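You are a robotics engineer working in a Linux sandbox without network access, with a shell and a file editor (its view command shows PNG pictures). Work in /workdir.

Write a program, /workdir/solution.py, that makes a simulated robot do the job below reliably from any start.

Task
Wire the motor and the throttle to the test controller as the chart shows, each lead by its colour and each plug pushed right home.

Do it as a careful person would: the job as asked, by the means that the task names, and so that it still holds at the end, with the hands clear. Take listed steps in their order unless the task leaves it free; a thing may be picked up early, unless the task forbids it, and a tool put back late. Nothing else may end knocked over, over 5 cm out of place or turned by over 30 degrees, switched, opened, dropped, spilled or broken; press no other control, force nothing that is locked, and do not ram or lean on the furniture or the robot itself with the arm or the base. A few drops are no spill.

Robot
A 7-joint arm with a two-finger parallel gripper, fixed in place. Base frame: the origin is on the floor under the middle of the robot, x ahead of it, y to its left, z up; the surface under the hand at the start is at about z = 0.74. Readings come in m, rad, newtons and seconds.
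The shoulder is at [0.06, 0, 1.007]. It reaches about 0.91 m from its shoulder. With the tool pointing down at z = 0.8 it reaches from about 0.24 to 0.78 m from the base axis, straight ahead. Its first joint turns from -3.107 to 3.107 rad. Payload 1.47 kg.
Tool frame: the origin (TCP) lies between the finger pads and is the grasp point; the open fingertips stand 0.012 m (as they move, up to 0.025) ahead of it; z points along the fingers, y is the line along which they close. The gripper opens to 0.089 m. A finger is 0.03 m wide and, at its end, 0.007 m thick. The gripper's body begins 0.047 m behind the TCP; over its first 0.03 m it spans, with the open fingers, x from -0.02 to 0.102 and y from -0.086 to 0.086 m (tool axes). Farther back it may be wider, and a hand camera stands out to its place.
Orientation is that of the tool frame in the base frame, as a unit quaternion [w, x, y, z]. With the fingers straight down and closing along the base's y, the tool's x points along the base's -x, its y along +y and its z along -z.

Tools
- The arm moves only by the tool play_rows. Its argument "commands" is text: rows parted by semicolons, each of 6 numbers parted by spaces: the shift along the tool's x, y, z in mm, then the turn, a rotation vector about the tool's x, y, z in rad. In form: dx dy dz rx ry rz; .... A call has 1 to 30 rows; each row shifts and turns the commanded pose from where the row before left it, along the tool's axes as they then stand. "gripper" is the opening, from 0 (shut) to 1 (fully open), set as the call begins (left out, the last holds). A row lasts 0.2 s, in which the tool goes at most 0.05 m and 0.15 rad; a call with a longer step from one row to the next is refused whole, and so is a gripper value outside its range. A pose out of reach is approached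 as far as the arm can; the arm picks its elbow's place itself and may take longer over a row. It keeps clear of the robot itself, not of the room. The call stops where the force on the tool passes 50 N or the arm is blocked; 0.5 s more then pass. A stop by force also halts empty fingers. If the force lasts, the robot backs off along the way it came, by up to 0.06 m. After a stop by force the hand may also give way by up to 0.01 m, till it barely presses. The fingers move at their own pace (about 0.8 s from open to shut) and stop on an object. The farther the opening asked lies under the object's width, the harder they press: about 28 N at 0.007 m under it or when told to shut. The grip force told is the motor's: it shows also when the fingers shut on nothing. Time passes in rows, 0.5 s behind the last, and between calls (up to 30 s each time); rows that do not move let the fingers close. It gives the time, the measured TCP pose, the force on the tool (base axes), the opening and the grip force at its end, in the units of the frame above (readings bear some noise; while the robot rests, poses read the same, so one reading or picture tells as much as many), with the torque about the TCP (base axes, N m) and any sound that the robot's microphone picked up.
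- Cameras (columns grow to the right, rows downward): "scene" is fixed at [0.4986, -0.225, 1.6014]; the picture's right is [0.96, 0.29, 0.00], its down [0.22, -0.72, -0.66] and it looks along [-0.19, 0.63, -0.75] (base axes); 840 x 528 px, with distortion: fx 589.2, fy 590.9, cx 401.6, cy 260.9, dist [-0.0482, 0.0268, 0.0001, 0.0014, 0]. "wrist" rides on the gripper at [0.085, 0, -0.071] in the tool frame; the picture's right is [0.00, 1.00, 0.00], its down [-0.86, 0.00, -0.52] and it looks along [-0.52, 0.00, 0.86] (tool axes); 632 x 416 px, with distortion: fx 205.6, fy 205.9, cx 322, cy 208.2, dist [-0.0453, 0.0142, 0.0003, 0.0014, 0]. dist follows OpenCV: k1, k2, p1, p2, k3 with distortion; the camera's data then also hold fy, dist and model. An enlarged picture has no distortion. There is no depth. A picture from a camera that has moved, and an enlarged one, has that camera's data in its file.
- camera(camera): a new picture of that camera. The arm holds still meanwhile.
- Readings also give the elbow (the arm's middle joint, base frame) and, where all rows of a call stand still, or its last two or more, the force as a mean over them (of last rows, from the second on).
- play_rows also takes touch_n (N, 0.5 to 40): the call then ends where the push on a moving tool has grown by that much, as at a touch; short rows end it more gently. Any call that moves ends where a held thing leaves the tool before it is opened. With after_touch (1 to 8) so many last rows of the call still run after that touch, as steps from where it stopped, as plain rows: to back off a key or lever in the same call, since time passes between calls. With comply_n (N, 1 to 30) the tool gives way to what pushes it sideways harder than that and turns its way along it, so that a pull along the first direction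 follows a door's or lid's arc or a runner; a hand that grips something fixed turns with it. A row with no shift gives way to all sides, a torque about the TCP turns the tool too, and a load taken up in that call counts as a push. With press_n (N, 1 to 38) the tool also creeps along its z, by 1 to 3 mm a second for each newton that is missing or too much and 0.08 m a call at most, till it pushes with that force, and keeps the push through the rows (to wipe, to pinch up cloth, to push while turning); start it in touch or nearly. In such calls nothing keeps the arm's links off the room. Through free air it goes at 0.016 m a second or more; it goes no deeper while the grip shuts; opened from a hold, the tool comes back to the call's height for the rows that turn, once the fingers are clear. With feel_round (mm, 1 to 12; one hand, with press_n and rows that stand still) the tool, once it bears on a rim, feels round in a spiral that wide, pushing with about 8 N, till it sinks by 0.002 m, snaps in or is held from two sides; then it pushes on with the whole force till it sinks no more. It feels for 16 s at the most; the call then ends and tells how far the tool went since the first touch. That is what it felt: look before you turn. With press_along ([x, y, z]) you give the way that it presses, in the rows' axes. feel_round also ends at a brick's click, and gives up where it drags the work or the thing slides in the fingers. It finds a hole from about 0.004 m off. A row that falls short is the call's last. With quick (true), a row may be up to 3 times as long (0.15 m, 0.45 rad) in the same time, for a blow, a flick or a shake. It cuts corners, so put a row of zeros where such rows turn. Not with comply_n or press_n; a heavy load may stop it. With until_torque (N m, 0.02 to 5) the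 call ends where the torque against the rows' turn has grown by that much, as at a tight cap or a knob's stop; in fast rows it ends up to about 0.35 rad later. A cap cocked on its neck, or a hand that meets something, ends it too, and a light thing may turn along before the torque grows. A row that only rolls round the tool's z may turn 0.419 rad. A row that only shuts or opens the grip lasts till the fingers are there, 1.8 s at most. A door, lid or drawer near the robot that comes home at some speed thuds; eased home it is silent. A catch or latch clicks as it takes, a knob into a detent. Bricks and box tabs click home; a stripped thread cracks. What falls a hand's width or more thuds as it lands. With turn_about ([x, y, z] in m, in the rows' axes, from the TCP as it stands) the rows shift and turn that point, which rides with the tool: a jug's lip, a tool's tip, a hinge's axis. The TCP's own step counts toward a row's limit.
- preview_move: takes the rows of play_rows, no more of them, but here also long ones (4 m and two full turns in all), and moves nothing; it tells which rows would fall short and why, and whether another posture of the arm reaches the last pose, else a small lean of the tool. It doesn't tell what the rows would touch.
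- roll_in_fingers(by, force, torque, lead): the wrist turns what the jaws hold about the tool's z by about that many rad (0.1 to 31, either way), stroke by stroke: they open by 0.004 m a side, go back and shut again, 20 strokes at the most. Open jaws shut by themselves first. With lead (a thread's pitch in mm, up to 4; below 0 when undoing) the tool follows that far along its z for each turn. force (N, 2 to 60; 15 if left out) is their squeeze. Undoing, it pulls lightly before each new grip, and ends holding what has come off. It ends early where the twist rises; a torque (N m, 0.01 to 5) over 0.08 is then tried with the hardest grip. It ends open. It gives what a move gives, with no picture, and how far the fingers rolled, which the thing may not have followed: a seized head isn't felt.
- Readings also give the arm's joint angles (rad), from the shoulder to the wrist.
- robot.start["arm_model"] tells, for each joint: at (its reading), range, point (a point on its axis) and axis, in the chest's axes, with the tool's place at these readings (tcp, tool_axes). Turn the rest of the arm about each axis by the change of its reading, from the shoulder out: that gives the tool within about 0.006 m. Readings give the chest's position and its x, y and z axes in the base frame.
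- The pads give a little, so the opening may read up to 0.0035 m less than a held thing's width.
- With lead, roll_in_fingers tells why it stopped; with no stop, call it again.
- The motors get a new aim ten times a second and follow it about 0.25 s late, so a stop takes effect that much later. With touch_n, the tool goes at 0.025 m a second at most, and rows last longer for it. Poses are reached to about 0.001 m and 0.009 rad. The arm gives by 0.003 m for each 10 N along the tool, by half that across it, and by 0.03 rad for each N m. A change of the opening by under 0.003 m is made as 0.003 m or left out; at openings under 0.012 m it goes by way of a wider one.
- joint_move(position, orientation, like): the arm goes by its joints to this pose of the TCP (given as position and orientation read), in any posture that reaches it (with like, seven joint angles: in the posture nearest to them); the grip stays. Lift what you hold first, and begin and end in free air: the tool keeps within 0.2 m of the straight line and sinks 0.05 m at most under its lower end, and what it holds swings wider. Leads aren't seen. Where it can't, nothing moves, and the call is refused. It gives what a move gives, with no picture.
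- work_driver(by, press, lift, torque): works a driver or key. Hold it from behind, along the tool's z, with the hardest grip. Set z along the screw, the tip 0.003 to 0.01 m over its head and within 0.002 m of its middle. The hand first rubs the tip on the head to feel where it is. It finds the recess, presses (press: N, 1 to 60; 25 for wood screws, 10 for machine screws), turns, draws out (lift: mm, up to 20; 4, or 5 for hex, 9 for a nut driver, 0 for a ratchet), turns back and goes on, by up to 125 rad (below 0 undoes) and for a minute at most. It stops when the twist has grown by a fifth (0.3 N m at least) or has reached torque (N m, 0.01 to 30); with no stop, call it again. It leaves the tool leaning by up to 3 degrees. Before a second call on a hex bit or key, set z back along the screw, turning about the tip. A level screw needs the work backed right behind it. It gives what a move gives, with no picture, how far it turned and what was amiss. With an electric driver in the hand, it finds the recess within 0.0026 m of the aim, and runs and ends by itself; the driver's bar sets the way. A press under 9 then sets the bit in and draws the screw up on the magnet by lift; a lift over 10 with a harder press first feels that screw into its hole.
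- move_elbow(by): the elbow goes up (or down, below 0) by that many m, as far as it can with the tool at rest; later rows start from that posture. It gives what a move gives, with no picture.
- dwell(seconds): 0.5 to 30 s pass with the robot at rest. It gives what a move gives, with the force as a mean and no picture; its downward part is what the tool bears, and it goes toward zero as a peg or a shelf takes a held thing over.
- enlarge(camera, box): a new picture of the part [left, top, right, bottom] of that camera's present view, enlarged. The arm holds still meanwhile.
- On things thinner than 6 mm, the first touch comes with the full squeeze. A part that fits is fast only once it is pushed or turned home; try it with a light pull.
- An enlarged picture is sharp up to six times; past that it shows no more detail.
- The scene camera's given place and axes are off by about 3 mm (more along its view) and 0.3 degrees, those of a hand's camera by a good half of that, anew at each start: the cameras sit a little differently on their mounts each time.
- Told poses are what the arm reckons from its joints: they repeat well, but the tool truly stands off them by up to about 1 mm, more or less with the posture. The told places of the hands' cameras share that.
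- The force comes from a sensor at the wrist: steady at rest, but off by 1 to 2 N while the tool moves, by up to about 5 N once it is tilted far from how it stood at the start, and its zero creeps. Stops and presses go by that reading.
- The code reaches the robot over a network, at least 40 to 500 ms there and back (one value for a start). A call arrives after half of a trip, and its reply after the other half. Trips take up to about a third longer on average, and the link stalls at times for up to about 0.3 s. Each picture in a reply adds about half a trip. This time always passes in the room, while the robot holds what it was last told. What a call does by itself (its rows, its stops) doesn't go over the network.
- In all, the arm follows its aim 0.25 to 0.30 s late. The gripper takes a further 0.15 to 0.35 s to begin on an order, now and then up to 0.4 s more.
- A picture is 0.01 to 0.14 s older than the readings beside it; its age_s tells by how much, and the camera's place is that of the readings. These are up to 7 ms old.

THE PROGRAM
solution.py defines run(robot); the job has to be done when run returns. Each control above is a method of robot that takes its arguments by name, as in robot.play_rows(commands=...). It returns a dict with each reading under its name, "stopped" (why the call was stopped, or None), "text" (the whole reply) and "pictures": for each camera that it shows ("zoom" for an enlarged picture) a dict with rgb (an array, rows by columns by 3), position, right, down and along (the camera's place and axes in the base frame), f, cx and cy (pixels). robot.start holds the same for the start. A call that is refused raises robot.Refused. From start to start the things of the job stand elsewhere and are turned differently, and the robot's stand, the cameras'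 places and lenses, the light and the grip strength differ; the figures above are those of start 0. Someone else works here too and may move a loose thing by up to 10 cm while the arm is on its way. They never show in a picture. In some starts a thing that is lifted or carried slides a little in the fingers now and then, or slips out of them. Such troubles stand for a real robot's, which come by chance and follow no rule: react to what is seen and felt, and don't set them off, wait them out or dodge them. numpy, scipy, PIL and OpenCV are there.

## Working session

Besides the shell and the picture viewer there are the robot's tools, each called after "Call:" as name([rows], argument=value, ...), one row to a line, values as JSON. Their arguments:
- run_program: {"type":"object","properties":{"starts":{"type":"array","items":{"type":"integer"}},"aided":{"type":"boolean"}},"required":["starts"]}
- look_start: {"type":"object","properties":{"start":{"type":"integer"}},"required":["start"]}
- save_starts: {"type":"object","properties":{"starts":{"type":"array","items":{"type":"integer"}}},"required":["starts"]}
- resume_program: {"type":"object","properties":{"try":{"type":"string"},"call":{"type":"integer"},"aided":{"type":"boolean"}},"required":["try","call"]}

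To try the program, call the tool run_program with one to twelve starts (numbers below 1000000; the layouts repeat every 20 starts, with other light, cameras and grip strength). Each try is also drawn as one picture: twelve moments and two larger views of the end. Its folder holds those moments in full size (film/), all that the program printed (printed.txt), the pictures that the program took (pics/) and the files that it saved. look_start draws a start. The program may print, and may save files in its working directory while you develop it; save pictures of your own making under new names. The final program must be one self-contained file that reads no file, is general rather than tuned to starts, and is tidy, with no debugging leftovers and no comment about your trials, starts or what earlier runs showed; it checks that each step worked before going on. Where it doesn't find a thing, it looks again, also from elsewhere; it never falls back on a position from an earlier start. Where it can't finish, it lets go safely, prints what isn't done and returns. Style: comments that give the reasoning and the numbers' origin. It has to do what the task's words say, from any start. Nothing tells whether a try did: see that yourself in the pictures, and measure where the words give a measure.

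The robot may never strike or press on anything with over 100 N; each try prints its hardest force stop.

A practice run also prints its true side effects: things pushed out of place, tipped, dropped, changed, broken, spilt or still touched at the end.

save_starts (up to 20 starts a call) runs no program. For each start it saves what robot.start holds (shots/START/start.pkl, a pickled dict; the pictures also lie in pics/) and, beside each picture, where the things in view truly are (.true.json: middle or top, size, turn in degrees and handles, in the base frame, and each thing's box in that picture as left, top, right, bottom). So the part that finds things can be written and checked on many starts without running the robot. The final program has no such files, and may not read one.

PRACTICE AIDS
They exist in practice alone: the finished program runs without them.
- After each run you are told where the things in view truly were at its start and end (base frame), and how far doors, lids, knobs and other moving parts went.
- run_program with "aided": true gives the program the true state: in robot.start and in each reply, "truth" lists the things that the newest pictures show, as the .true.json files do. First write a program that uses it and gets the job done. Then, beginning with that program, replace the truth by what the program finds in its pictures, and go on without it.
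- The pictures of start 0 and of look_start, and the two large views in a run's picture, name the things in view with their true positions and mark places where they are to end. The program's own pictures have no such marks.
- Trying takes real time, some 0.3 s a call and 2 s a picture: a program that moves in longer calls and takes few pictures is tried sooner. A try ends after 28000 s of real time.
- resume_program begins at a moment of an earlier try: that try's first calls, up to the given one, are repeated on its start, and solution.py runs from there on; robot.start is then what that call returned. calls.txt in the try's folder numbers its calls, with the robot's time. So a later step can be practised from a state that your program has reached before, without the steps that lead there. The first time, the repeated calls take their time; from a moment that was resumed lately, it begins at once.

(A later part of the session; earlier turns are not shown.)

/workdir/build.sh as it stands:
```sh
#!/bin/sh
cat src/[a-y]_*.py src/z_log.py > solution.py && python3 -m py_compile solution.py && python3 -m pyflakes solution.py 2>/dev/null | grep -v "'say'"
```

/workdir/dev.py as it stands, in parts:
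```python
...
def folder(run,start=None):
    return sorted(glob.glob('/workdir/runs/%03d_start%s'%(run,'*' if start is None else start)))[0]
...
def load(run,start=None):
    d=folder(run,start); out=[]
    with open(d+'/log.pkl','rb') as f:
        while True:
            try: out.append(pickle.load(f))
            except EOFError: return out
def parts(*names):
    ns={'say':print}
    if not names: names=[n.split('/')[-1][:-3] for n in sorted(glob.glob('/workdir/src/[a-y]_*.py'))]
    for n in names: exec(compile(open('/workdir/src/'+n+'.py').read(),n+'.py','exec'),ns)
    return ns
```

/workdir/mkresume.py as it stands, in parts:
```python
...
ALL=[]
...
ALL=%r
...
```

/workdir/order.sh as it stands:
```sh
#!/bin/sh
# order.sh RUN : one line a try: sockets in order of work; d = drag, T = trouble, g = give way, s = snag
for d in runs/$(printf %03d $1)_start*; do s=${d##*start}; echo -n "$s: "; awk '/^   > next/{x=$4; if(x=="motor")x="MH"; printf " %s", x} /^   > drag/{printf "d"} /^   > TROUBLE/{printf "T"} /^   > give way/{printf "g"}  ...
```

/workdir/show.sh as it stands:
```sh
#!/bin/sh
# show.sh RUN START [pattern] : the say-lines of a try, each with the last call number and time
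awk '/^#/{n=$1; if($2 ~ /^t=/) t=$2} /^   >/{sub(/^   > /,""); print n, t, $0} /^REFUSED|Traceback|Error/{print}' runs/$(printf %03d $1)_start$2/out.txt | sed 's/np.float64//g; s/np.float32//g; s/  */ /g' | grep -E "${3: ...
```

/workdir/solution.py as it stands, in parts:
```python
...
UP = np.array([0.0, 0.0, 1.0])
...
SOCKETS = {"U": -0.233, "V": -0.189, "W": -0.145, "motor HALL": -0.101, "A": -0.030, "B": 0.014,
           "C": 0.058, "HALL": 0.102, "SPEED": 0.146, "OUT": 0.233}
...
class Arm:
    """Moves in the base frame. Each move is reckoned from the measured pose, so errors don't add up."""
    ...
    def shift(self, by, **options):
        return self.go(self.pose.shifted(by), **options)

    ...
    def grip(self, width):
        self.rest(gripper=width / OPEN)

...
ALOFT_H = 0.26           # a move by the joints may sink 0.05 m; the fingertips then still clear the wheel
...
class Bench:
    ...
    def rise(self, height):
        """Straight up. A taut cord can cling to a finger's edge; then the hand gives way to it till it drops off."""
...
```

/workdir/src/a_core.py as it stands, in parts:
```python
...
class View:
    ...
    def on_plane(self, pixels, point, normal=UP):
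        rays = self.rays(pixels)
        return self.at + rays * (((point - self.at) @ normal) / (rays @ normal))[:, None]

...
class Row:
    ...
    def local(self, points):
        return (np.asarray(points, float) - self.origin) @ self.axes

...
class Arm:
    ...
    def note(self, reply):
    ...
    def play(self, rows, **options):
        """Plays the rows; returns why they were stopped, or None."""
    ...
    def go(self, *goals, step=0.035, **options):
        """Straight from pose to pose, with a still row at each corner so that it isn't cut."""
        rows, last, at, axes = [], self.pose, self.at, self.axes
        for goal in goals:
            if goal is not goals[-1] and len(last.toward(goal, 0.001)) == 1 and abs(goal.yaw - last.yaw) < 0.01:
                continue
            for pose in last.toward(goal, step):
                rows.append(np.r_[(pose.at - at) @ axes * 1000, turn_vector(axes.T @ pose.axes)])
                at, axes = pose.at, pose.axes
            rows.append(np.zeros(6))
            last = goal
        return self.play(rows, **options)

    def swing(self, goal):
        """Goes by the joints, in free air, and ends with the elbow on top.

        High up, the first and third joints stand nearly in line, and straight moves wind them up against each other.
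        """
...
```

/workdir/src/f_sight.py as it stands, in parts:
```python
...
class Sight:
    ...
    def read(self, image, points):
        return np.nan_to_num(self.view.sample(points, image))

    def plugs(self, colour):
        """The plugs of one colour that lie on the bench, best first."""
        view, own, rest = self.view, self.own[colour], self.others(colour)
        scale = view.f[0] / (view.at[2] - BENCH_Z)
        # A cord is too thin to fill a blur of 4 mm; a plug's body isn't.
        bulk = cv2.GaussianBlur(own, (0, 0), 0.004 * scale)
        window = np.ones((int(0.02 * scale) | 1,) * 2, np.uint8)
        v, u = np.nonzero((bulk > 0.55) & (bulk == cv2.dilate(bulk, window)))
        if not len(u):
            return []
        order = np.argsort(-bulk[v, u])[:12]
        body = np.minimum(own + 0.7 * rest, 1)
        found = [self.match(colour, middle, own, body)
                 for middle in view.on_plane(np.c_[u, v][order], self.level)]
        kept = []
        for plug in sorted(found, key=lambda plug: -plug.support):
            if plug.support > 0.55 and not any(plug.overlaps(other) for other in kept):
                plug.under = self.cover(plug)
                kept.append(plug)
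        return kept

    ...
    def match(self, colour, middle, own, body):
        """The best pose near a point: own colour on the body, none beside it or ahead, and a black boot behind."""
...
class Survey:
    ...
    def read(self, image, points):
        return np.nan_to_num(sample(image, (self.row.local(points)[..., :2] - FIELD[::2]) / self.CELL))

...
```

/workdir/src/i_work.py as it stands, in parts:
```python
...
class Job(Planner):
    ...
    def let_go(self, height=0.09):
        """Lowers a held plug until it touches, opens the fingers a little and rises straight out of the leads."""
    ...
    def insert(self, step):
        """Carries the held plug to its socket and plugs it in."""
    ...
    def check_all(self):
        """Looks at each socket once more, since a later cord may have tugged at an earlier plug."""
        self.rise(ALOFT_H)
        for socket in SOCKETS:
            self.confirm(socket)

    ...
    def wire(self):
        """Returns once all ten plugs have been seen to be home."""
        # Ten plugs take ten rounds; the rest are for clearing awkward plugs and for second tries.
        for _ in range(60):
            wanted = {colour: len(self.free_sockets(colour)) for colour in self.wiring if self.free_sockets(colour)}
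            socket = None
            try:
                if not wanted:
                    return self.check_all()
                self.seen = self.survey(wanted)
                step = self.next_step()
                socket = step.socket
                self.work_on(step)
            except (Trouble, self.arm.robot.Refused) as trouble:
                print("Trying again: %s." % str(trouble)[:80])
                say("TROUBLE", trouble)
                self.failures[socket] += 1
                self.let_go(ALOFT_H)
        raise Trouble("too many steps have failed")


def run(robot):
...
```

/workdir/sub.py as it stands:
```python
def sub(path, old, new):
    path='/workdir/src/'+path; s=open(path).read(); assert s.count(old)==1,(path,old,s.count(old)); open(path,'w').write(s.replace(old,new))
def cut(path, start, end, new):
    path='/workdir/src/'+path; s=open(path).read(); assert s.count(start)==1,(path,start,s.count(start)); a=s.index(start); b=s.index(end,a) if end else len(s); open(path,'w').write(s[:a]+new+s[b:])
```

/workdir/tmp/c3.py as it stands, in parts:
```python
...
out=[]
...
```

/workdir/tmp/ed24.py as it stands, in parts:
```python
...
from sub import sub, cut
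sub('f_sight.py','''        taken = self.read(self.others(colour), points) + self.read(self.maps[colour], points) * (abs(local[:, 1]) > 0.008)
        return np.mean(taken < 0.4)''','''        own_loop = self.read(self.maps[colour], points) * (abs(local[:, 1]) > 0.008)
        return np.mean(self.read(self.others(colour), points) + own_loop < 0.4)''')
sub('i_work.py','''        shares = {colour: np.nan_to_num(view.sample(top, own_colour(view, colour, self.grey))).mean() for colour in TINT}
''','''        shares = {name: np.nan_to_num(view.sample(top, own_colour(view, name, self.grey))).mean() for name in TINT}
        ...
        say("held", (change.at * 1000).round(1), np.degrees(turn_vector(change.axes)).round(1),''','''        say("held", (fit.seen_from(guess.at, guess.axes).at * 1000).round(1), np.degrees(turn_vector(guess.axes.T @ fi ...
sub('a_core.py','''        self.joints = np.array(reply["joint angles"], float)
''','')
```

```bash
cd /workdir && cat replay.py dev.py mkresume.py; cat tmp/cap.py
```

```text
# replay(run,start,hook): runs the try's own solution.py against its logged replies; hook(ns) may patch it first.
from dev import *
class Refused(Exception): pass
class End(BaseException): pass
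def replay(run,start,hook,upto=None):
    L=load(run,start); src=open(folder(run,start)+'/solution.py').read().split('# ---- development logger')[0]
    ns={'say':lambda *a:None,'print':lambda *a:None}; exec(compile(src,'sol','exec'),ns)
    class Rb:
        n=0; k=0
        def __getattr__(s,name):
            def call(**kw):
                s.k+=1
                if s.k>=len(L) or (upto and s.n>=upto): raise End
                nm,kw0,o=L[s.k]; assert nm==name,(s.k,nm,name)
                if isinstance(o,str): raise Refused(o)
                s.n+=1; return o
            return call
    rb=Rb(); rb.start=L[0][2]; rb.Refused=Refused; ns['rb']=rb
    hook(ns)
    try: ns['run'](rb)
    except End: pass
    return ns
def pack(p): return (p.colour,p.at,p.axes,p.support,p.under)
import pickle, sys, numpy as np, cv2, glob
sys.path.insert(0,'/workdir')
def folder(run,start=None):
    return sorted(glob.glob('/workdir/runs/%03d_start%s'%(run,'*' if start is None else start)))[0]
def starts(run):
    return sorted(int(d.split('start')[1]) for d in glob.glob('/workdir/runs/%03d_start*'%run))
def load(run,start=None):
    d=folder(run,start); out=[]
    with open(d+'/log.pkl','rb') as f:
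        while True:
            try: out.append(pickle.load(f))
            except EOFError: return out
def parts(*names):
    ns={'say':print}
    if not names: names=[n.split('/')[-1][:-3] for n in sorted(glob.glob('/workdir/src/[a-y]_*.py'))]
    for n in names: exec(compile(open('/workdir/src/'+n+'.py').read(),n+'.py','exec'),ns)
    return ns
# mkresume.py RUN:START:CALL ... : appends to the built solution.py a harness that restores the state of whichever
# of these moments it is resumed from, confirms unconfirmed sockets, and goes on with wire.
import sys,re; sys.path.insert(0,'.')
from dev import *
import pickle,os
from replay import replay
ALL=[]
for a in sys.argv[1:]:
    run,st,call=map(int,a.split(':'))
    cache='tmp/state2_%d_%d_%d.pkl'%(run,st,call)
    if not os.path.exists(cache):
        box={}
        def hook(ns):
            i=ns['Job'].__init__
            def init(self,r): i(self,r); box['j']=self
            ns['Job'].__init__=init
        try: replay(run,st,hook,call)
        except BaseException as e: print('replay',repr(e))
        j=box['j']
        pickle.dump(dict(at=j.arm.at.tolist(),row=(j.row.origin.tolist(),float(j.row.yaw)),seated=dict(j.seated),confirmed=sorted(j.confirmed),wiring=j.wiring,eye=j.arm.eye_error.tolist(),grey=j.grey.tolist()),open(cache,'wb'))
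    ALL.append(pickle.load(open(cache,'rb'))); print(a,ALL[-1]['seated'],ALL[-1]['confirmed'])
s=open('solution.py').read()
s=s.replace('\n# ---- development logger','''
ALL=%r
def prepare(self):
    S=min(ALL,key=lambda S:np.linalg.norm(self.arm.at-S['at']))
    self.row=Row(*S['row']); self.seated=S['seated']; self.confirmed=set(S['confirmed']); self.wiring=S['wiring']; self.arm.eye_error=np.array(S['eye']); self.grey=np.array(S['grey'],np.float32)
    self.among_leads=True
    self.let_go()
    for name in set(self.seated)-self.confirmed: self.confirm(name)
Job.prepare=prepare
_run0=run
def run(robot):
    o=robot.play_rows(commands='0 0 0 0 0 0'); o['pictures']=robot.camera(camera='wrist')['pictures']; robot.start=o
    _run0(robot)
# ---- development logger'''%(ALL,))
open('solution.py','w').write(s)
# cap.py RUN START : replays a try and stores the state at each plan_drag
import sys; sys.path.insert(0,'.')
from replay import *
import os
run,st=int(sys.argv[1]),int(sys.argv[2]); upto=int(sys.argv[3]) if len(sys.argv)>3 else None; out=[]
def hook(ns):
    old=ns['Planner'].plan_drag
    def plan_drag(self,step):
        r=old(self,step)
        out.append(dict(call=ns['rb'].n,row=(self.row.origin,self.row.yaw),seated=dict(self.seated),wiring=self.wiring,awkward=list(self.awkward),
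            maps={k:(v*255).astype(np.uint8) for k,v in self.seen.maps.items()},plugs={k:[pack(p) for p in v] for k,v in self.seen.plugs.items()},
            step=(pack(step.plug),step.socket,step.other and pack(step.other)),old=r and (r[0],r[2]),start=ns['rb'].start))
        out[-1].pop('start')
        return r
    ns['Planner'].plan_drag=plan_drag
try: replay(run,st,hook,upto)
except BaseException as e: print('replay',repr(e))
os.makedirs('tmp/drags',exist_ok=True); pickle.dump(out,open('tmp/drags/%d_%d.pkl'%(run,st),'wb')); print(run,st,[o['call'] for o in out])
```

```bash
cd /workdir && cat > tmp/s1.py <<'EOF'
import sys; sys.path.insert(0,'.')
from dev import *
ns=parts()
L=[x for x in load(23,235) if not isinstance(x[2],str)]
import re
txt=open(folder(23,235)+'/out.txt').read()
print(re.findall(r'> row.*',txt))
class R: start=L[0][2]
arm=ns['Arm'](R); arm.note(L[472][2])
m=re.search(r'> row \S+ \[(.*?)\] (\S+)',txt)
row=ns['Row']([float(v) for v in m.group(1).split()],np.radians(float(m.group(2))))
view=ns['View'](L[473][2]['pictures']['zoom'])
s=ns['Sight'](view,row,arm,{'U':'yellow'})
own=s.own['green']; scale=view.f[0]/(view.at[2]-0.74)
bulk=cv2.GaussianBlur(own,(0,0),0.004*scale); w=np.ones((int(0.02*scale)|1,)*2,np.uint8)
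v,u=np.nonzero((bulk>0.55)&(bulk==cv2.dilate(bulk,w))); print(len(u),list(zip(u,v,bulk[v,u]))[:40])
for p in s.plugs('green'): print(row.local(p.at),p.support)
EOF
python3 tmp/s1.py
```

```text
['> row 9.817466959712974 [0.42004303 0.44483182 0.74010336] 44.92577928261563 [10, 7, 7] 10 5.422463749910545e-05']
33 [(np.int64(0), np.int64(0), np.float32(1.0)), (np.int64(1), np.int64(0), np.float32(1.0)), (np.int64(2), np.int64(0), np.float32(1.0)), (np.int64(3), np.int64(0), np.float32(1.0)), (np.int64(0), np.int64(1), np.float32(1.0)), (np.int64(1), np.int64(1), np.float32(1.0)), (np.int64(2), np.int64(1), np.float32(1.0)), (np.int64(3), np.int64(1), np.float32(1.0)), (np.int64(0), np.int64(2), np.float32(1.0)), (np.int64(1), np.int64(2), np.float32(1.0)), (np.int64(2), np.int64(2), np.float32(1.0)), (np.int64(3), np.int64(2), np.float32(1.0)), (np.int64(0), np.int64(3), np.float32(1.0)), (np.int64(1), np.int64(3), np.float32(1.0)), (np.int64(2), np.int64(3), np.float32(1.0)), (np.int64(3), np.int64(3), np.float32(1.0)), (np.int64(0), np.int64(4), np.float32(1.0)), (np.int64(1), np.int64(4), np.float32(1.0)), (np.int64(2), np.int64(4), np.float32(1.0)), (np.int64(3), np.int64(4), np.float32(1.0)), (np.int64(0), np.int64(5), np.float32(1.0)), (np.int64(1), np.int64(5), np.float32(1.0)), (np.int64(2), np.int64(5), np.float32(1.0)), (np.int64(3), np.int64(5), np.float32(1.0)), (np.int64(0), np.int64(6), np.float32(1.0)), (np.int64(1), np.int64(6), np.float32(1.0)), (np.int64(2), np.int64(6), np.float32(1.0)), (np.int64(3), np.int64(6), np.float32(1.0)), (np.int64(0), np.int64(7), np.float32(1.0)), (np.int64(1), np.int64(7), np.float32(1.0)), (np.int64(2), np.int64(7), np.float32(1.0)), (np.int64(3), np.int64(7), np.float32(1.0)), (np.int64(311), np.int64(202), np.float32(0.95892453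))]
[-0.3797437  -0.03010847  0.007     ] 0.6055550575256348
```

```bash
cd /workdir && cat > tmp/ed25.py <<'EOF'
import sys; sys.path.insert(0,'/workdir')
from sub import sub, cut
cut('f_sight.py','        v, u = np.nonzero((bulk > 0.55)','        kept = []','''        labels, count = ndimage.label((bulk > 0.55) & (bulk == cv2.dilate(bulk, window)), np.ones((3, 3)))
        if not count:
            return []
        tops = sorted(ndimage.maximum_position(bulk, labels, range(1, count + 1)), key=lambda top: -bulk[top])[:12]
        body = np.minimum(own + 0.7 * rest, 1)
        found = [self.match(colour, middle, own, body) for middle in view.on_plane(np.fliplr(tops), self.level)]
''')
EOF
python3 tmp/ed25.py; python3 tmp/s1.py | tail -2; cat runs/0*/printed.txt | grep -E "Trying|Giving" | sed 's/yellow\|green\|blue\|white\|red/X/' | sort | uniq -c | sort -rn; for r in 011 014 019 023; do cat runs/${r}_*/out.txt; done | awk '/^   > next/{c=$3} /^   > width/{print c, substr($3,1,6)}' | sort | uniq -c | awk '{printf "%s %s x%s; ", $2,$3,$1}'
```

```text
[-0.29719439 -0.05967451  0.007     ] 1.0
[-0.37927142 -0.03000816  0.007     ] 0.6035407781600952
     68 Trying again: the hand didn't get where it was sent (None).
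     52 Trying again: neither the X plug nor its cord can be taken.
     13 Trying again: the fingers didn't close on the X cord alone.
      8 Trying again: a cord lies over the X plug.
      7 Trying again: the hand didn't get where it was sent.
      3 Trying again: the X plug isn't home in A.
      3 Trying again: the X plug has slid in the fingers.
      3 Trying again: the X lead couldn't be carried on.
      3 Trying again: something lies beside the X plug.
      2 Trying again: the X plug slipped out of the fingers.
      2 Trying again: the X plug isn't home in U.
      2 Trying again: the X cord isn't where it was seen.
      2 Giving up: too many steps have failed.
      1 Trying again: the hand didn't get where it was sent (stopped in row 3: the force on the tool passed its limit at 67 N (the readings are from after the stop); the commanded pose is now the measuX one).
      1 Trying again: the fingers didn't close on the X plug alone.
      1 Trying again: the X plug isn't where it was seen.
      1 Trying again: the X plug isn't home in motor HALL.
      1 Trying again: the X plug isn't home in W.
      1 Trying again: the X plug isn't home in C.
      1 Trying again: a cord has caught on the hand.
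      1 Giving up: the sockets are nowhere in sight.
blue 0.0147 x14; blue 0.0148 x19; blue 0.0149 x5; blue 0.015 x3; blue 0.0151 x15; blue 0.0152 x24; blue 0.0153 x5; blue 0.0154 x1; green 0.014 x1; green 0.0147 x11; green 0.0148 x21; green 0.0149 x8; green 0.015 x3; green 0.0151 x15; green 0.0152 x20; green 0.0153 x6; green 0.0154 x4; red 0.0147 x17; red 0.0148 x25; red 0.0149 x6; red 0.015 x3; red 0.0151 x13; red 0.0152 x19; red 0.0153 x6; white 0.0147 x10; white 0.0148 x18; white 0.0149 x10; white 0.015 x4; white 0.0151 x15; white 0.0152 x25; white 0.0153 x8; white 0.0154 x1; yellow 0.0147 x17; yellow 0.0148 x16; yellow 0.0149 x8; yellow 0.015 x4; yellow 0.0151 x12; yellow 0.0152 x29; yellow 0.0153 x9; yellow 0.0161 x1; 
```

```bash
cd /workdir && python3 - <<'EOF'
import glob,re,numpy as np
n=0
for d in sorted(glob.glob('runs/01[149]_*')+glob.glob('runs/023_*')):
    k=0; call=''
    for l in open(d+'/out.txt'):
        if l.startswith('#'): call=l.split()[0]
        if l.startswith('   > width'): k=0
        if l.startswith('   > next'): nx=l.split()[2:4]
        m=re.match(r'   > held \[(.*?)\] \[(.*?)\]',l)
        if m:
            k+=1; a=np.array(m.group(1).split(),float); b=np.array(m.group(2).split(),float); n+=1
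            if (k>1 and (np.linalg.norm(a)>2.2 or np.linalg.norm(b)>4)) or (k==1 and (np.linalg.norm(a)>4 or np.linalg.norm(b)>8)): print(d[5:],call,nx,k,a,b)
print(n)
EOF
grep -l "slipped" runs/0*/printed.txt
```

```text
011_start37 #771 ['yellow', 'U'] 1 [ 0.4 -0.4  6.8] [  0.3 -17.1  -0.2]
014_start35 #515 ['red', 'OUT'] 2 [ 0.9 -0.4 -0.4] [ 0.1 -4.8  0. ]
014_start36 #445 ['green', 'C'] 1 [-1.8 -0.1 -9. ] [-0.1 -3.9  0. ]
014_start36 #448 ['green', 'C'] 2 [-4.1 -0.   0.2] [-0.9 -1.2  0.1]
019_start210 #53 ['yellow', 'U'] 2 [-0.4  0.1 -0.4] [-0.1  6.   0.1]
019_start211 #292 ['green', 'V'] 1 [-0.2  0.9  2.9] [-0.1  8.5  0. ]
023_start207 #190 ['yellow', 'U'] 1 [ 0.1 -0.1  0. ] [-2.5 -8.8 -0.9]
023_start236 #417 ['white', 'HALL'] 2 [ 1.   0.3 -0.6] [ 0.1 -4.2 -0.2]
878
runs/008_start2/printed.txt
```

```bash
cd /workdir && cat > tmp/ed26.py <<'EOF'
import sys; sys.path.insert(0,'/workdir')
from sub import sub, cut
sub('a_core.py','''            last = goal
        return self.play(rows, **options)
''','''            last = goal
        stopped = self.play(rows, **options)
        # In a long move the elbow drifts aside, where the robot's own body may block it; on top it is free again.
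        if stopped and "robot's body" in stopped:
            self.note(self.robot.move_elbow(by=0.3))
        return stopped
''')
EOF
python3 tmp/ed26.py && ./build.sh && python3 mkresume.py 23:203:339 2>&1 | tail -3; grep -E '^#3(3[0-9]|4[0-9]|5[0-3]) ' runs/023_start203/out.txt | cut -c1-130
```

```text
#330 t=570.2 {'commands': '1 rows'} p=[0.5459, 0.4262, 0.8026] F=[-12.6, -11.7, 2.8] T=[-0.24, 0.28, -0.04] w=0.0148 g=28.2 J=[0.4
#331 t=571.0 {'commands': '1 rows'} p=[0.546, 0.4264, 0.8028] F=[-16.7, -16.2, 4.3] T=[-0.28, 0.38, -0.08] w=0.0148 g=27.9 J=[0.43
#332 t=571.9 {'commands': '1 rows'} p=[0.5461, 0.4266, 0.803] F=[-19.8, -19.6, 4.9] T=[-0.31, 0.45, -0.12] w=0.0152 g=28.3 J=[0.43
#333 t=572.8 {'commands': '1 rows'} p=[0.5457, 0.4261, 0.8024] F=[-4.6, -3.5, -0.2] T=[-0.13, 0.25, -0.09] w=0.0152 g=27.8 J=[0.43
#334 t=574.6 {'commands': '1 rows', 'gripper': 0.30337078651685395} p=[0.5458, 0.4261, 0.8025] F=[0.4, -0.1, 0.0] T=[0.0, 0.07, 0.
#335 t=575.8 {'commands': '2 rows'} p=[0.5447, 0.4264, 0.8031] F=[-0.1, -0.4, 0.3] T=[0.07, 0.01, 0.0] w=0.0268 g=0.1 J=[0.43, 0.6
#336 t=577.7 {'commands': '3 rows', 'touch_n': 3} p=[0.5449, 0.4265, 0.8304] F=[0.2, -0.3, 0.1] T=[0.04, 0.04, -0.01] w=0.0268 g=0
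#337 t=586.2 {'commands': '10 rows', 'gripper': 0.30337078651685395, 'touch_n': 5} p=[0.4994, 0.3792, 0.8342] F=[0.0, 0.1, 0.1] T=
#338 t=587.1 {'commands': '1 rows'} p=[0.4994, 0.3791, 0.8343] F=[0.3, 0.1, 0.3] T=[-0.01, 0.06, 0.0] w=0.0268 g=0.0 J=[0.34, 0.39
#339 enlarge {'camera': 'wrist', 'box': [259, 101, 385, 184]} 
#340 t=595.1 {'commands': '10 rows', 'touch_n': 3} p=[0.4985, 0.3787, 1.0003] F=[0.1, -0.3, 0.2] T=[0.04, 0.03, 0.0] w=0.0268 g=0.
#341 t=596.8 {'position': [0.6123531922532266, 0.21238197140660275, 1.0264904279237768], 'orientation': [np.float64(-0.05983516760
#342 t=598.3 {'commands': '2 rows', 'gripper': 1.0} p=[0.6123, 0.2132, 1.0267] F=[-0.4, 0.1, 0.0] T=[-0.01, -0.04, -0.01] w=0.0887
#343 t=599.2 {'commands': '1 rows'} p=[0.6123, 0.2132, 1.0267] F=[0.1, 0.2, 0.1] T=[-0.03, 0.02, 0.0] w=0.0887 g=0.1 J=[0.28, 0.18
#344 enlarge {'camera': 'wrist', 'box': [136, 55, 508, 300]} 
#345 t=602.2 {'position': [0.3649385168408003, 0.3892603996859259, 1.0264904279237768], 'orientation': [np.float64(-0.059835167601
#346 t=604.0 {'commands': '2 rows', 'gripper': 1.0} p=[0.3642, 0.3899, 1.0266] F=[0.4, 0.0, 0.4] T=[-0.02, 0.08, 0.0] w=0.0887 g=0
#347 t=604.9 {'commands': '1 rows'} p=[0.3643, 0.3898, 1.0266] F=[0.2, 0.0, 0.6] T=[-0.02, 0.06, -0.01] w=0.0887 g=0.0 J=[0.9, -0.
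#348 enlarge {'camera': 'wrist', 'box': [138, 56, 509, 301]} 
#349 t=607.2 {'position': [0.18826358440612329, 0.6368204292730997, 1.0264904279237768], 'orientation': [np.float64(-0.05983516760
#350 t=608.7 {'commands': '4 rows', 'gripper': 1.0} p=[0.1888, 0.6365, 1.0265] F=[0.2, 0.0, 0.4] T=[-0.01, 0.06, -0.01] w=0.0887 g
#351 t=609.6 {'commands': '1 rows'} p=[0.1888, 0.6365, 1.0265] F=[0.0, 0.0, 0.3] T=[0.0, 0.04, -0.01] w=0.0887 g=0.1 J=[1.46, 0.4,
#352 enlarge {'camera': 'wrist', 'box': [136, 56, 507, 300]} 
#353 t=611.7 {'position': [0.23339609302280387, 0.6974711077308205, 1.0], 'orientation': [np.float64(-0.033858615219921194), np.fl
```

```bash
cd /workdir && ./build.sh; python3 mkresume.py 23:203:339; echo rc $?; grep -c "^ALL=" solution.py; ls -la tmp/state2_*
```

```text
23:203:339 {'A': 'yellow', 'B': 'blue', 'W': 'blue', 'U': 'yellow', 'motor HALL': 'white', 'HALL': 'white'} ['A', 'B', 'HALL', 'U', 'W', 'motor HALL']
rc 0
1
-rw-r--r-- 1 agent agent 353 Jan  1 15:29 tmp/state2_19_212_277.pkl
-rw-r--r-- 1 agent agent 345 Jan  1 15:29 tmp/state2_19_216_254.pkl
-rw-r--r-- 1 agent agent 353 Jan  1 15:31 tmp/state2_19_216_890.pkl
-rw-r--r-- 1 agent agent 359 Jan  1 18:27 tmp/state2_23_203_339.pkl
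```

Call:
resume_program(try="023_start203", call=339)

```text
start 203: the program ran to its end; ended at 1136 s after 302 calls; force stops 0; side effects: none; picture: runs/024_start203/film.png
truly, at the start (base frame, m): yellow lead middle [0.197, 0.496, 0.743]; yellow plug middle [0.298, 0.568, 0.747], turned -73.0 degrees; yellow plug middle [0.321, 0.491, 0.747], turned -73.0 degrees; green lead middle [0.158, 0.727, 0.743]; green plug middle [0.257, 0.802, 0.747], turned -72.0 degrees; green plug middle [0.282, 0.726, 0.747], turned -72.0 degrees; blue lead middle [0.363, 0.406, 0.743]; blue plug middle [0.416, 0.518, 0.747], turned -44.0 degrees; blue plug middle [0.473, 0.462, 0.747], turned -44.0 degrees; white lead middle [0.437, 0.253, 0.743]; white plug middle [0.525, 0.342, 0.747], turned -63.0 degrees; white plug middle [0.561, 0.271, 0.747], turned -63.0 degrees; red lead middle [0.636, 0.115, 0.743]; red plug middle [0.631, 0.24, 0.747], turned -16.0 degrees; red plug middle [0.707, 0.218, 0.747], turned -16.0 degrees
truly, at the end (base frame, m): yellow lead middle [0.312, 0.521, 0.759]; yellow plug middle [0.315, 0.668, 0.78], turned -43.0 degrees; yellow plug middle [0.458, 0.526, 0.78], turned -45.0 degrees; green lead middle [0.364, 0.483, 0.763]; green plug middle [0.345, 0.638, 0.78], turned -45.0 degrees; green plug middle [0.52, 0.464, 0.78], turned -45.0 degrees; blue lead middle [0.356, 0.471, 0.757]; blue plug middle [0.377, 0.607, 0.779], turned -44.0 degrees; blue plug middle [0.489, 0.495, 0.78], turned -45.0 degrees; white lead middle [0.403, 0.429, 0.761]; white plug middle [0.409, 0.577, 0.78], turned -44.0 degrees; white plug middle [0.552, 0.434, 0.78], turned -46.0 degrees; red lead middle [0.53, 0.291, 0.76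]; red plug middle [0.584, 0.403, 0.78], turned -45.0 degrees; red plug middle [0.646, 0.341, 0.78], turned -45.0 degrees
Trying again: something lies beside the green plug.
All ten plugs are home.
```

```bash
cd /workdir; ./order.sh 24; grep -E "robot's body|by" runs/024_start203/out.txt | cut -c1-250 | head; ./show.sh 24 203 'next|TROUBLE|drag|give|snag|lay|push home|width|lying' 170; grep -E "'touch_n': 5" runs/024_start203/out.txt | head -4 | cut -c1-220
```

```text
203:  C VT Vddg Vdd V SPEED OUT
#72 t=733.4 {'commands': '8 rows', 'touch_n': 2.5} p=[0.2574, 0.6143, 0.7774] F=[1.2, -0.3, -0.3] T=[0.05, 0.19, 0.09] w=0.0268 g=0.0 J=[0.95, 0.67, 0.32, 1.9, 0.37, 0.17, -0.91] stopped in row 8: the force on the tool changed by as much as was asked
#95 t=775.9 {'commands': '7 rows', 'touch_n': 2.5} p=[0.2748, 0.5167, 0.7652] F=[0.8, 0.2, 0.7] T=[-0.05, 0.13, 0.0] w=0.0160 g=0.0 J=[1.15, 0.58, 0.03, 1.87, -0.02, 0.7, -0.64] stopped in row 7: the force on the tool changed by as much as was asked;
#98 t=783.0 {'commands': '14 rows', 'touch_n': 5} p=[0.2923, 0.4586, 0.7837] F=[0.9, 2.0, 0.3] T=[0.11, 0.08, -0.02] w=0.0032 g=27.7 J=[1.07, 0.41, 0.04, 2.07, -0.02, 0.65, -0.71] stopped in row 11: the force on the tool changed by as much as was ask
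#125 t=832.4 {'commands': '8 rows', 'touch_n': 2.5} p=[0.3278, 0.3746, 0.7653] F=[0.3, 0.0, 0.5] T=[-0.04, 0.07, -0.01] w=0.0160 g=0.1 J=[0.77, 0.33, 0.18, 2.28, -0.11, 0.54, -1.54] stopped in row 8: the force on the tool changed by as much as was as
#16 t=611.9 next green C [-0.297 0.002 0.007] -27 None False 1.0
#20 t=617.3 lying green [-0.2963 0.0017 0.0083] [ 0.9 2.3 -27. ] 1.0 0.8 1.0 None
#24 t=626.0 width 0.0148 crowded False height -0.0001
#64 t=719.6 next green V [-0.245 -0.086 0.007] 54 None False 1.0
#68 t=726.0 lying green [-0.246 -0.0866 0.0088] [-1.9 3.2 53.5] 1.0 0.87 1.0 None
#73 t=734.5 TROUBLE something lies beside the green plug
#86 t=759.7 next green V [-0.244 -0.085 0.007] 54 None True 1.0
#86 t=759.7 drag score -1.48 428
#90 t=767.8 drag green [-0.152 -0.15 0.002] [ 0.087 -0.05 0. ] 0.94 -0.002 0.997
#97 t=778.5 cord width 0.0032 0.001
#100 t=786.7 give way [0.8 2.8 0.2] 0.034
#115 t=814.0 next green V [-0.199 -0.119 0.007] 69 yellow False 0.88
#119 t=821.2 lying green [-0.1997 -0.1203 0.0087] [-0.4 2.9 62.3] 0.96 0.74 0.71 yellow
#119 t=821.2 drag score -2.83 333
#122 t=826.7 drag green [-0.017 -0.213 0.002] [0.056 0.042 0. ] 0.94 -0.0025 1.0
#127 t=835.0 cord width 0.0036 0.0012
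#144 t=869.8 next green V [-0.162 -0.138 0.007] 75 None False 1.0
#148 t=877.0 lying green [-0.1627 -0.14 0.0092] [-0.7 2.3 75.5] 1.0 0.82 1.0 None
#151 t=883.2 width 0.0152 crowded True height 0.004
#189 t=948.8 next red SPEED [ 0.295 -0.096 0.007] 30 None False 1.0
#193 t=954.3 lying red [ 0.2947 -0.0969 0.0076] [-1.2 3.1 28.7] 1.0 0.78 1.0 None
#196 t=960.8 width 0.0152 crowded False height -0.0002
#235 t=1028.5 next red OUT [ 0.36 -0.054 0.007] -30 None False 1.0
#239 t=1034.6 lying red [ 0.3605 -0.0542 0.0072] [ 2.1 2.5 -30.3] 1.0 0.76 1.0 None
#242 t=1041.0 width 0.0152 crowded False height 0.0
#25 t=629.2 {'commands': '7 rows', 'touch_n': 5} p=[0.27, 0.7224, 0.8254] F=[-0.3, -0.1, 0.1] T=[0.01, -0.02, -0.01] w=0.0148 g=27.3 J=[1.57, 1.08, -0.38, 0.94, -0.07, 0.95, 1.15]  (6.6s)
#27 t=644.2 {'commands': '30 rows', 'touch_n': 5} p=[0.1357, 0.52, 0.8233] F=[-0.5, 0.1, 0.2] T=[-0.01, -0.04, -0.02] w=0.0148 g=28.1 J=[2.03, 0.35, -0.52, 2.17, -0.47, 0.54, 1.57]  (35.8s)
#28 t=656.6 {'commands': '30 rows', 'touch_n': 5} p=[0.3415, 0.3116, 0.8227] F=[0.1, 0.0, -0.1] T=[0.01, 0.05, -0.01] w=0.0148 g=28.0 J=[1.6, -0.01, -0.92, 2.72, -0.81, -0.03, 0.74]  (34.2s)
#29 t=666.4 {'commands': '23 rows', 'touch_n': 5} p=[0.4895, 0.4302, 0.8214] F=[-0.1, -0.5, 0.4] T=[0.05, 0.05, 0.02] w=0.0148 g=27.5 J=[1.28, 0.51, -0.46, 2.04, 0.72, 0.25, -0.54]  (32.5s)
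```

```bash
cd /workdir && ./build.sh; python3 - <<'EOF'
s=open('solution.py').read()
s=s.replace('\n# ---- development logger','''
def run(robot):
    o=robot.play_rows(commands='0 0 0 0 0 0'); o['pictures']=robot.camera(camera='wrist')['pictures']; robot.start=o
    arm=Arm(robot)
    print(o['joint angles'])
    print(arm.shift(np.array([-0.04,-0.04,0]),step=0.01,touch_n=5), arm.at, arm.width)
    print(arm.shift(-UP*0.053,step=0.005,touch_n=3), arm.at, arm.width)
    arm.grip(0.027); arm.shift(UP*0.1)
# ---- development logger''')
open('solution.py','w').write(s)
EOF
```

```text
(no output)
```

Call:
resume_program(try="023_start203", call=362)

```text
start 203: the program ran to its end; ended at 651 s after 6 calls; force stops 0; side effects: none; picture: runs/025_start203/film.png
truly, at the start (base frame, m): yellow lead middle [0.197, 0.496, 0.743]; yellow plug middle [0.298, 0.568, 0.747], turned -73.0 degrees; yellow plug middle [0.321, 0.491, 0.747], turned -73.0 degrees; green lead middle [0.158, 0.727, 0.743]; green plug middle [0.257, 0.802, 0.747], turned -72.0 degrees; green plug middle [0.282, 0.726, 0.747], turned -72.0 degrees; blue lead middle [0.363, 0.406, 0.743]; blue plug middle [0.416, 0.518, 0.747], turned -44.0 degrees; blue plug middle [0.473, 0.462, 0.747], turned -44.0 degrees; white lead middle [0.437, 0.253, 0.743]; white plug middle [0.525, 0.342, 0.747], turned -63.0 degrees; white plug middle [0.561, 0.271, 0.747], turned -63.0 degrees; red lead middle [0.636, 0.115, 0.743]; red plug middle [0.631, 0.24, 0.747], turned -16.0 degrees; red plug middle [0.707, 0.218, 0.747], turned -16.0 degrees
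truly, at the end (base frame, m): yellow lead middle [0.311, 0.522, 0.76]; yellow plug middle [0.315, 0.669, 0.78], turned -45.0 degrees; yellow plug middle [0.458, 0.526, 0.78], turned -45.0 degrees; green lead middle [0.098, 0.64, 0.743]; green plug middle [0.238, 0.77, 0.747], turned -45.0 degrees; green plug middle [0.114, 0.482, 0.748], turned -114.0 degrees; blue lead middle [0.355, 0.471, 0.758]; blue plug middle [0.377, 0.607, 0.779], turned -45.0 degrees; blue plug middle [0.489, 0.495, 0.78], turned -45.0 degrees; white lead middle [0.403, 0.429, 0.761]; white plug middle [0.409, 0.577, 0.78], turned -45.0 degrees; white plug middle [0.553, 0.434, 0.78], turned -45.0 degrees; red lead middle [0.636, 0.115, 0.743]; red plug middle [0.631, 0.24, 0.747], turned -16.0 degrees; red plug middle [0.707, 0.218, 0.747], turned -16.0 degrees
[2.056, 0.349, -0.546, 2.173, -0.457, 0.541, 1.559]
None [0.0976 0.4788 0.827 ] 0.0148
None [0.0975 0.4788 0.7731] 0.0148
```

```bash
cd /workdir && ./build.sh; python3 - <<'EOF'
s=open('solution.py').read()
s=s.replace('\n# ---- development logger','''
def run(robot):
    o=robot.play_rows(commands='0 0 0 0 0 0'); o['pictures']=robot.camera(camera='wrist')['pictures']; robot.start=o
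    arm=Arm(robot)
    for by in ([-0.03,0.05,0],[-0.03,0.03,0],[-0.03,0.0,0]):
        st=arm.shift(np.array(by),step=0.01,touch_n=5); print(st and st[:70], arm.at, arm.width)
        if st: break
    print(arm.shift(-UP*0.053,step=0.005,touch_n=3), arm.at, arm.width)
    arm.grip(0.027); arm.shift(UP*0.1)
# ---- development logger''')
open('solution.py','w').write(s)
EOF
```

```text
(no output)
```

Call:
resume_program(try="023_start203", call=362)

```text
start 203: the program ran to its end; ended at 656 s after 8 calls; force stops 0; side effects: none; picture: runs/026_start203/film.png
truly, at the start (base frame, m): yellow lead middle [0.197, 0.496, 0.743]; yellow plug middle [0.298, 0.568, 0.747], turned -73.0 degrees; yellow plug middle [0.321, 0.491, 0.747], turned -73.0 degrees; green lead middle [0.158, 0.727, 0.743]; green plug middle [0.257, 0.802, 0.747], turned -72.0 degrees; green plug middle [0.282, 0.726, 0.747], turned -72.0 degrees; blue lead middle [0.363, 0.406, 0.743]; blue plug middle [0.416, 0.518, 0.747], turned -44.0 degrees; blue plug middle [0.473, 0.462, 0.747], turned -44.0 degrees; white lead middle [0.437, 0.253, 0.743]; white plug middle [0.525, 0.342, 0.747], turned -63.0 degrees; white plug middle [0.561, 0.271, 0.747], turned -63.0 degrees; red lead middle [0.636, 0.115, 0.743]; red plug middle [0.631, 0.24, 0.747], turned -16.0 degrees; red plug middle [0.707, 0.218, 0.747], turned -16.0 degrees
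truly, at the end (base frame, m): yellow lead middle [0.311, 0.522, 0.76]; yellow plug middle [0.315, 0.669, 0.78], turned -45.0 degrees; yellow plug middle [0.458, 0.526, 0.78], turned -45.0 degrees; green lead middle [0.076, 0.738, 0.743]; green plug middle [0.25, 0.792, 0.747], turned -70.0 degrees; green plug middle [0.065, 0.602, 0.748], turned -119.0 degrees; blue lead middle [0.355, 0.471, 0.758]; blue plug middle [0.377, 0.607, 0.779], turned -45.0 degrees; blue plug middle [0.489, 0.495, 0.78], turned -45.0 degrees; white lead middle [0.403, 0.429, 0.761]; white plug middle [0.409, 0.577, 0.78], turned -45.0 degrees; white plug middle [0.553, 0.434, 0.78], turned -45.0 degrees; red lead middle [0.636, 0.115, 0.743]
None [0.1072 0.5691 0.8261] 0.0148
None [0.0769 0.5995 0.8263] 0.0148
None [0.047  0.5992 0.8267] 0.0148
None [0.048  0.6    0.7737] 0.0148
```

```bash
cd /workdir && cut -c1-330 runs/026_start203/out.txt
```

```text
#1 t=641.6 {'commands': '1 rows'} p=[0.1373, 0.5193, 0.8264] F=[-0.1, 0.4, 0.0] T=[-0.04, 0.01, -0.03] w=0.0148 g=27.7 J=[2.06, 0.35, -0.55, 2.17, -0.46, 0.54, 1.56] mean force: [-0.06, 0.33, 0.01] (1.6s)
#2 camera {'camera': 'wrist'} 
#3 t=645.2 {'commands': '7 rows', 'touch_n': 5} p=[0.1072, 0.5691, 0.8261] F=[-0.2, 0.0, -0.1] T=[0.01, -0.02, -0.01] w=0.0148 g=27.5 J=[2.03, 0.48, -0.47, 1.96, -0.36, 0.63, 1.53]  (10.1s)
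#4 t=647.8 {'commands': '6 rows', 'touch_n': 5} p=[0.0769, 0.5995, 0.8263] F=[-0.3, -0.3, 0.1] T=[0.03, -0.02, 0.0] w=0.0148 g=28.3 J=[2.0, 0.56, -0.39, 1.81, -0.34, 0.71, 1.55]  (7.4s)
#5 t=650.0 {'commands': '4 rows', 'touch_n': 5} p=[0.047, 0.5992, 0.8267] F=[0.1, -0.1, 0.2] T=[0.02, 0.05, 0.0] w=0.0148 g=28.1 J=[1.96, 0.56, -0.29, 1.79, -0.41, 0.75, 1.64]  (5.5s)
#6 t=653.1 {'commands': '12 rows', 'touch_n': 3} p=[0.048, 0.6, 0.7737] F=[0.1, -0.2, 0.4] T=[0.02, 0.05, 0.02] w=0.0148 g=28.1 J=[1.95, 0.66, -0.29, 1.79, -0.42, 0.65, 1.69]  (7.5s)
#7 t=654.4 {'commands': '1 rows', 'gripper': 0.30337078651685395} p=[0.0477, 0.6001, 0.7741] F=[-0.4, -0.1, 1.1] T=[0.02, 0.03, 0.01] w=0.0272 g=0.3 J=[1.95, 0.66, -0.29, 1.79, -0.42, 0.65, 1.69] mean force: [-0.11, -0.13, 0.62] (2.3s)
#8 t=655.8 {'commands': '4 rows'} p=[0.0469, 0.5996, 0.8748] F=[0.2, -0.4, 0.4] T=[0.05, 0.07, 0.02] w=0.0268 g=0.0 J=[1.95, 0.48, -0.27, 1.75, -0.41, 0.87, 1.6]  (2.0s)
```

```bash
cd /workdir && cat > tmp/ed27.py <<'EOF'
import sys; sys.path.insert(0,'/workdir')
from sub import sub, cut
sub('i_work.py','''            try:
                if not wanted:
''','''            try:
                self.let_go(ALOFT_H)
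                if not wanted:
''')
sub('i_work.py','''                self.failures[socket] += 1
                self.let_go(ALOFT_H)
''','''                self.failures[socket] += 1
''')
sub('i_work.py','''        self.rise(ALOFT_H)
        for socket in SOCKETS:''','''        for socket in SOCKETS:''')
EOF
python3 tmp/ed27.py; ./build.sh; tail -62 src/i_work.py | head -48; grep -c "^ALL=" solution.py
```

```text
            if grasp and not plug.under:
                self.take(plug, grasp, crowded)
                if not direct or not self.fits(self.home(self.held, socket, 0.002)):
                    return self.lay_down(step)
                self.insert(step)
                return self.confirm(socket)
        # Seen from aloft, a plug that hangs in a socket looks like one that lies at the foot of the box.
        for name in self.free_sockets(colour):
            if np.linalg.norm((self.plug_in(name, colour).at - plug.at)[:2]) < 0.035 and self.plug_at(name, colour):
                self.seated[name] = colour
                return self.confirm(name)
        pull = self.plan_drag(step)
        if pull is None:
            self.awkward.clear()
            raise Trouble("neither the %s plug nor its cord can be taken" % colour)
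        return self.drag(colour, *pull)

    def check_all(self):
        """Looks at each socket once more, since a later cord may have tugged at an earlier plug."""
        for socket in SOCKETS:
            self.confirm(socket)

    def prepare(self):
        self.find_boxes()
        self.calibrate()
        self.measure_sockets()
        self.wiring = self.read_wiring()

    def wire(self):
        """Returns once all ten plugs have been seen to be home."""
        # Ten plugs take ten rounds; the rest are for clearing awkward plugs and for second tries.
        for _ in range(60):
            wanted = {colour: len(self.free_sockets(colour)) for colour in self.wiring if self.free_sockets(colour)}
            socket = None
            try:
                self.let_go(ALOFT_H)
                if not wanted:
                    return self.check_all()
                self.seen = self.survey(wanted)
                step = self.next_step()
                socket = step.socket
                self.work_on(step)
            except (Trouble, self.arm.robot.Refused) as trouble:
                print("Trying again: %s." % str(trouble)[:80])
                say("TROUBLE", trouble)
                self.failures[socket] += 1
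        raise Trouble("too many steps have failed")

0
```

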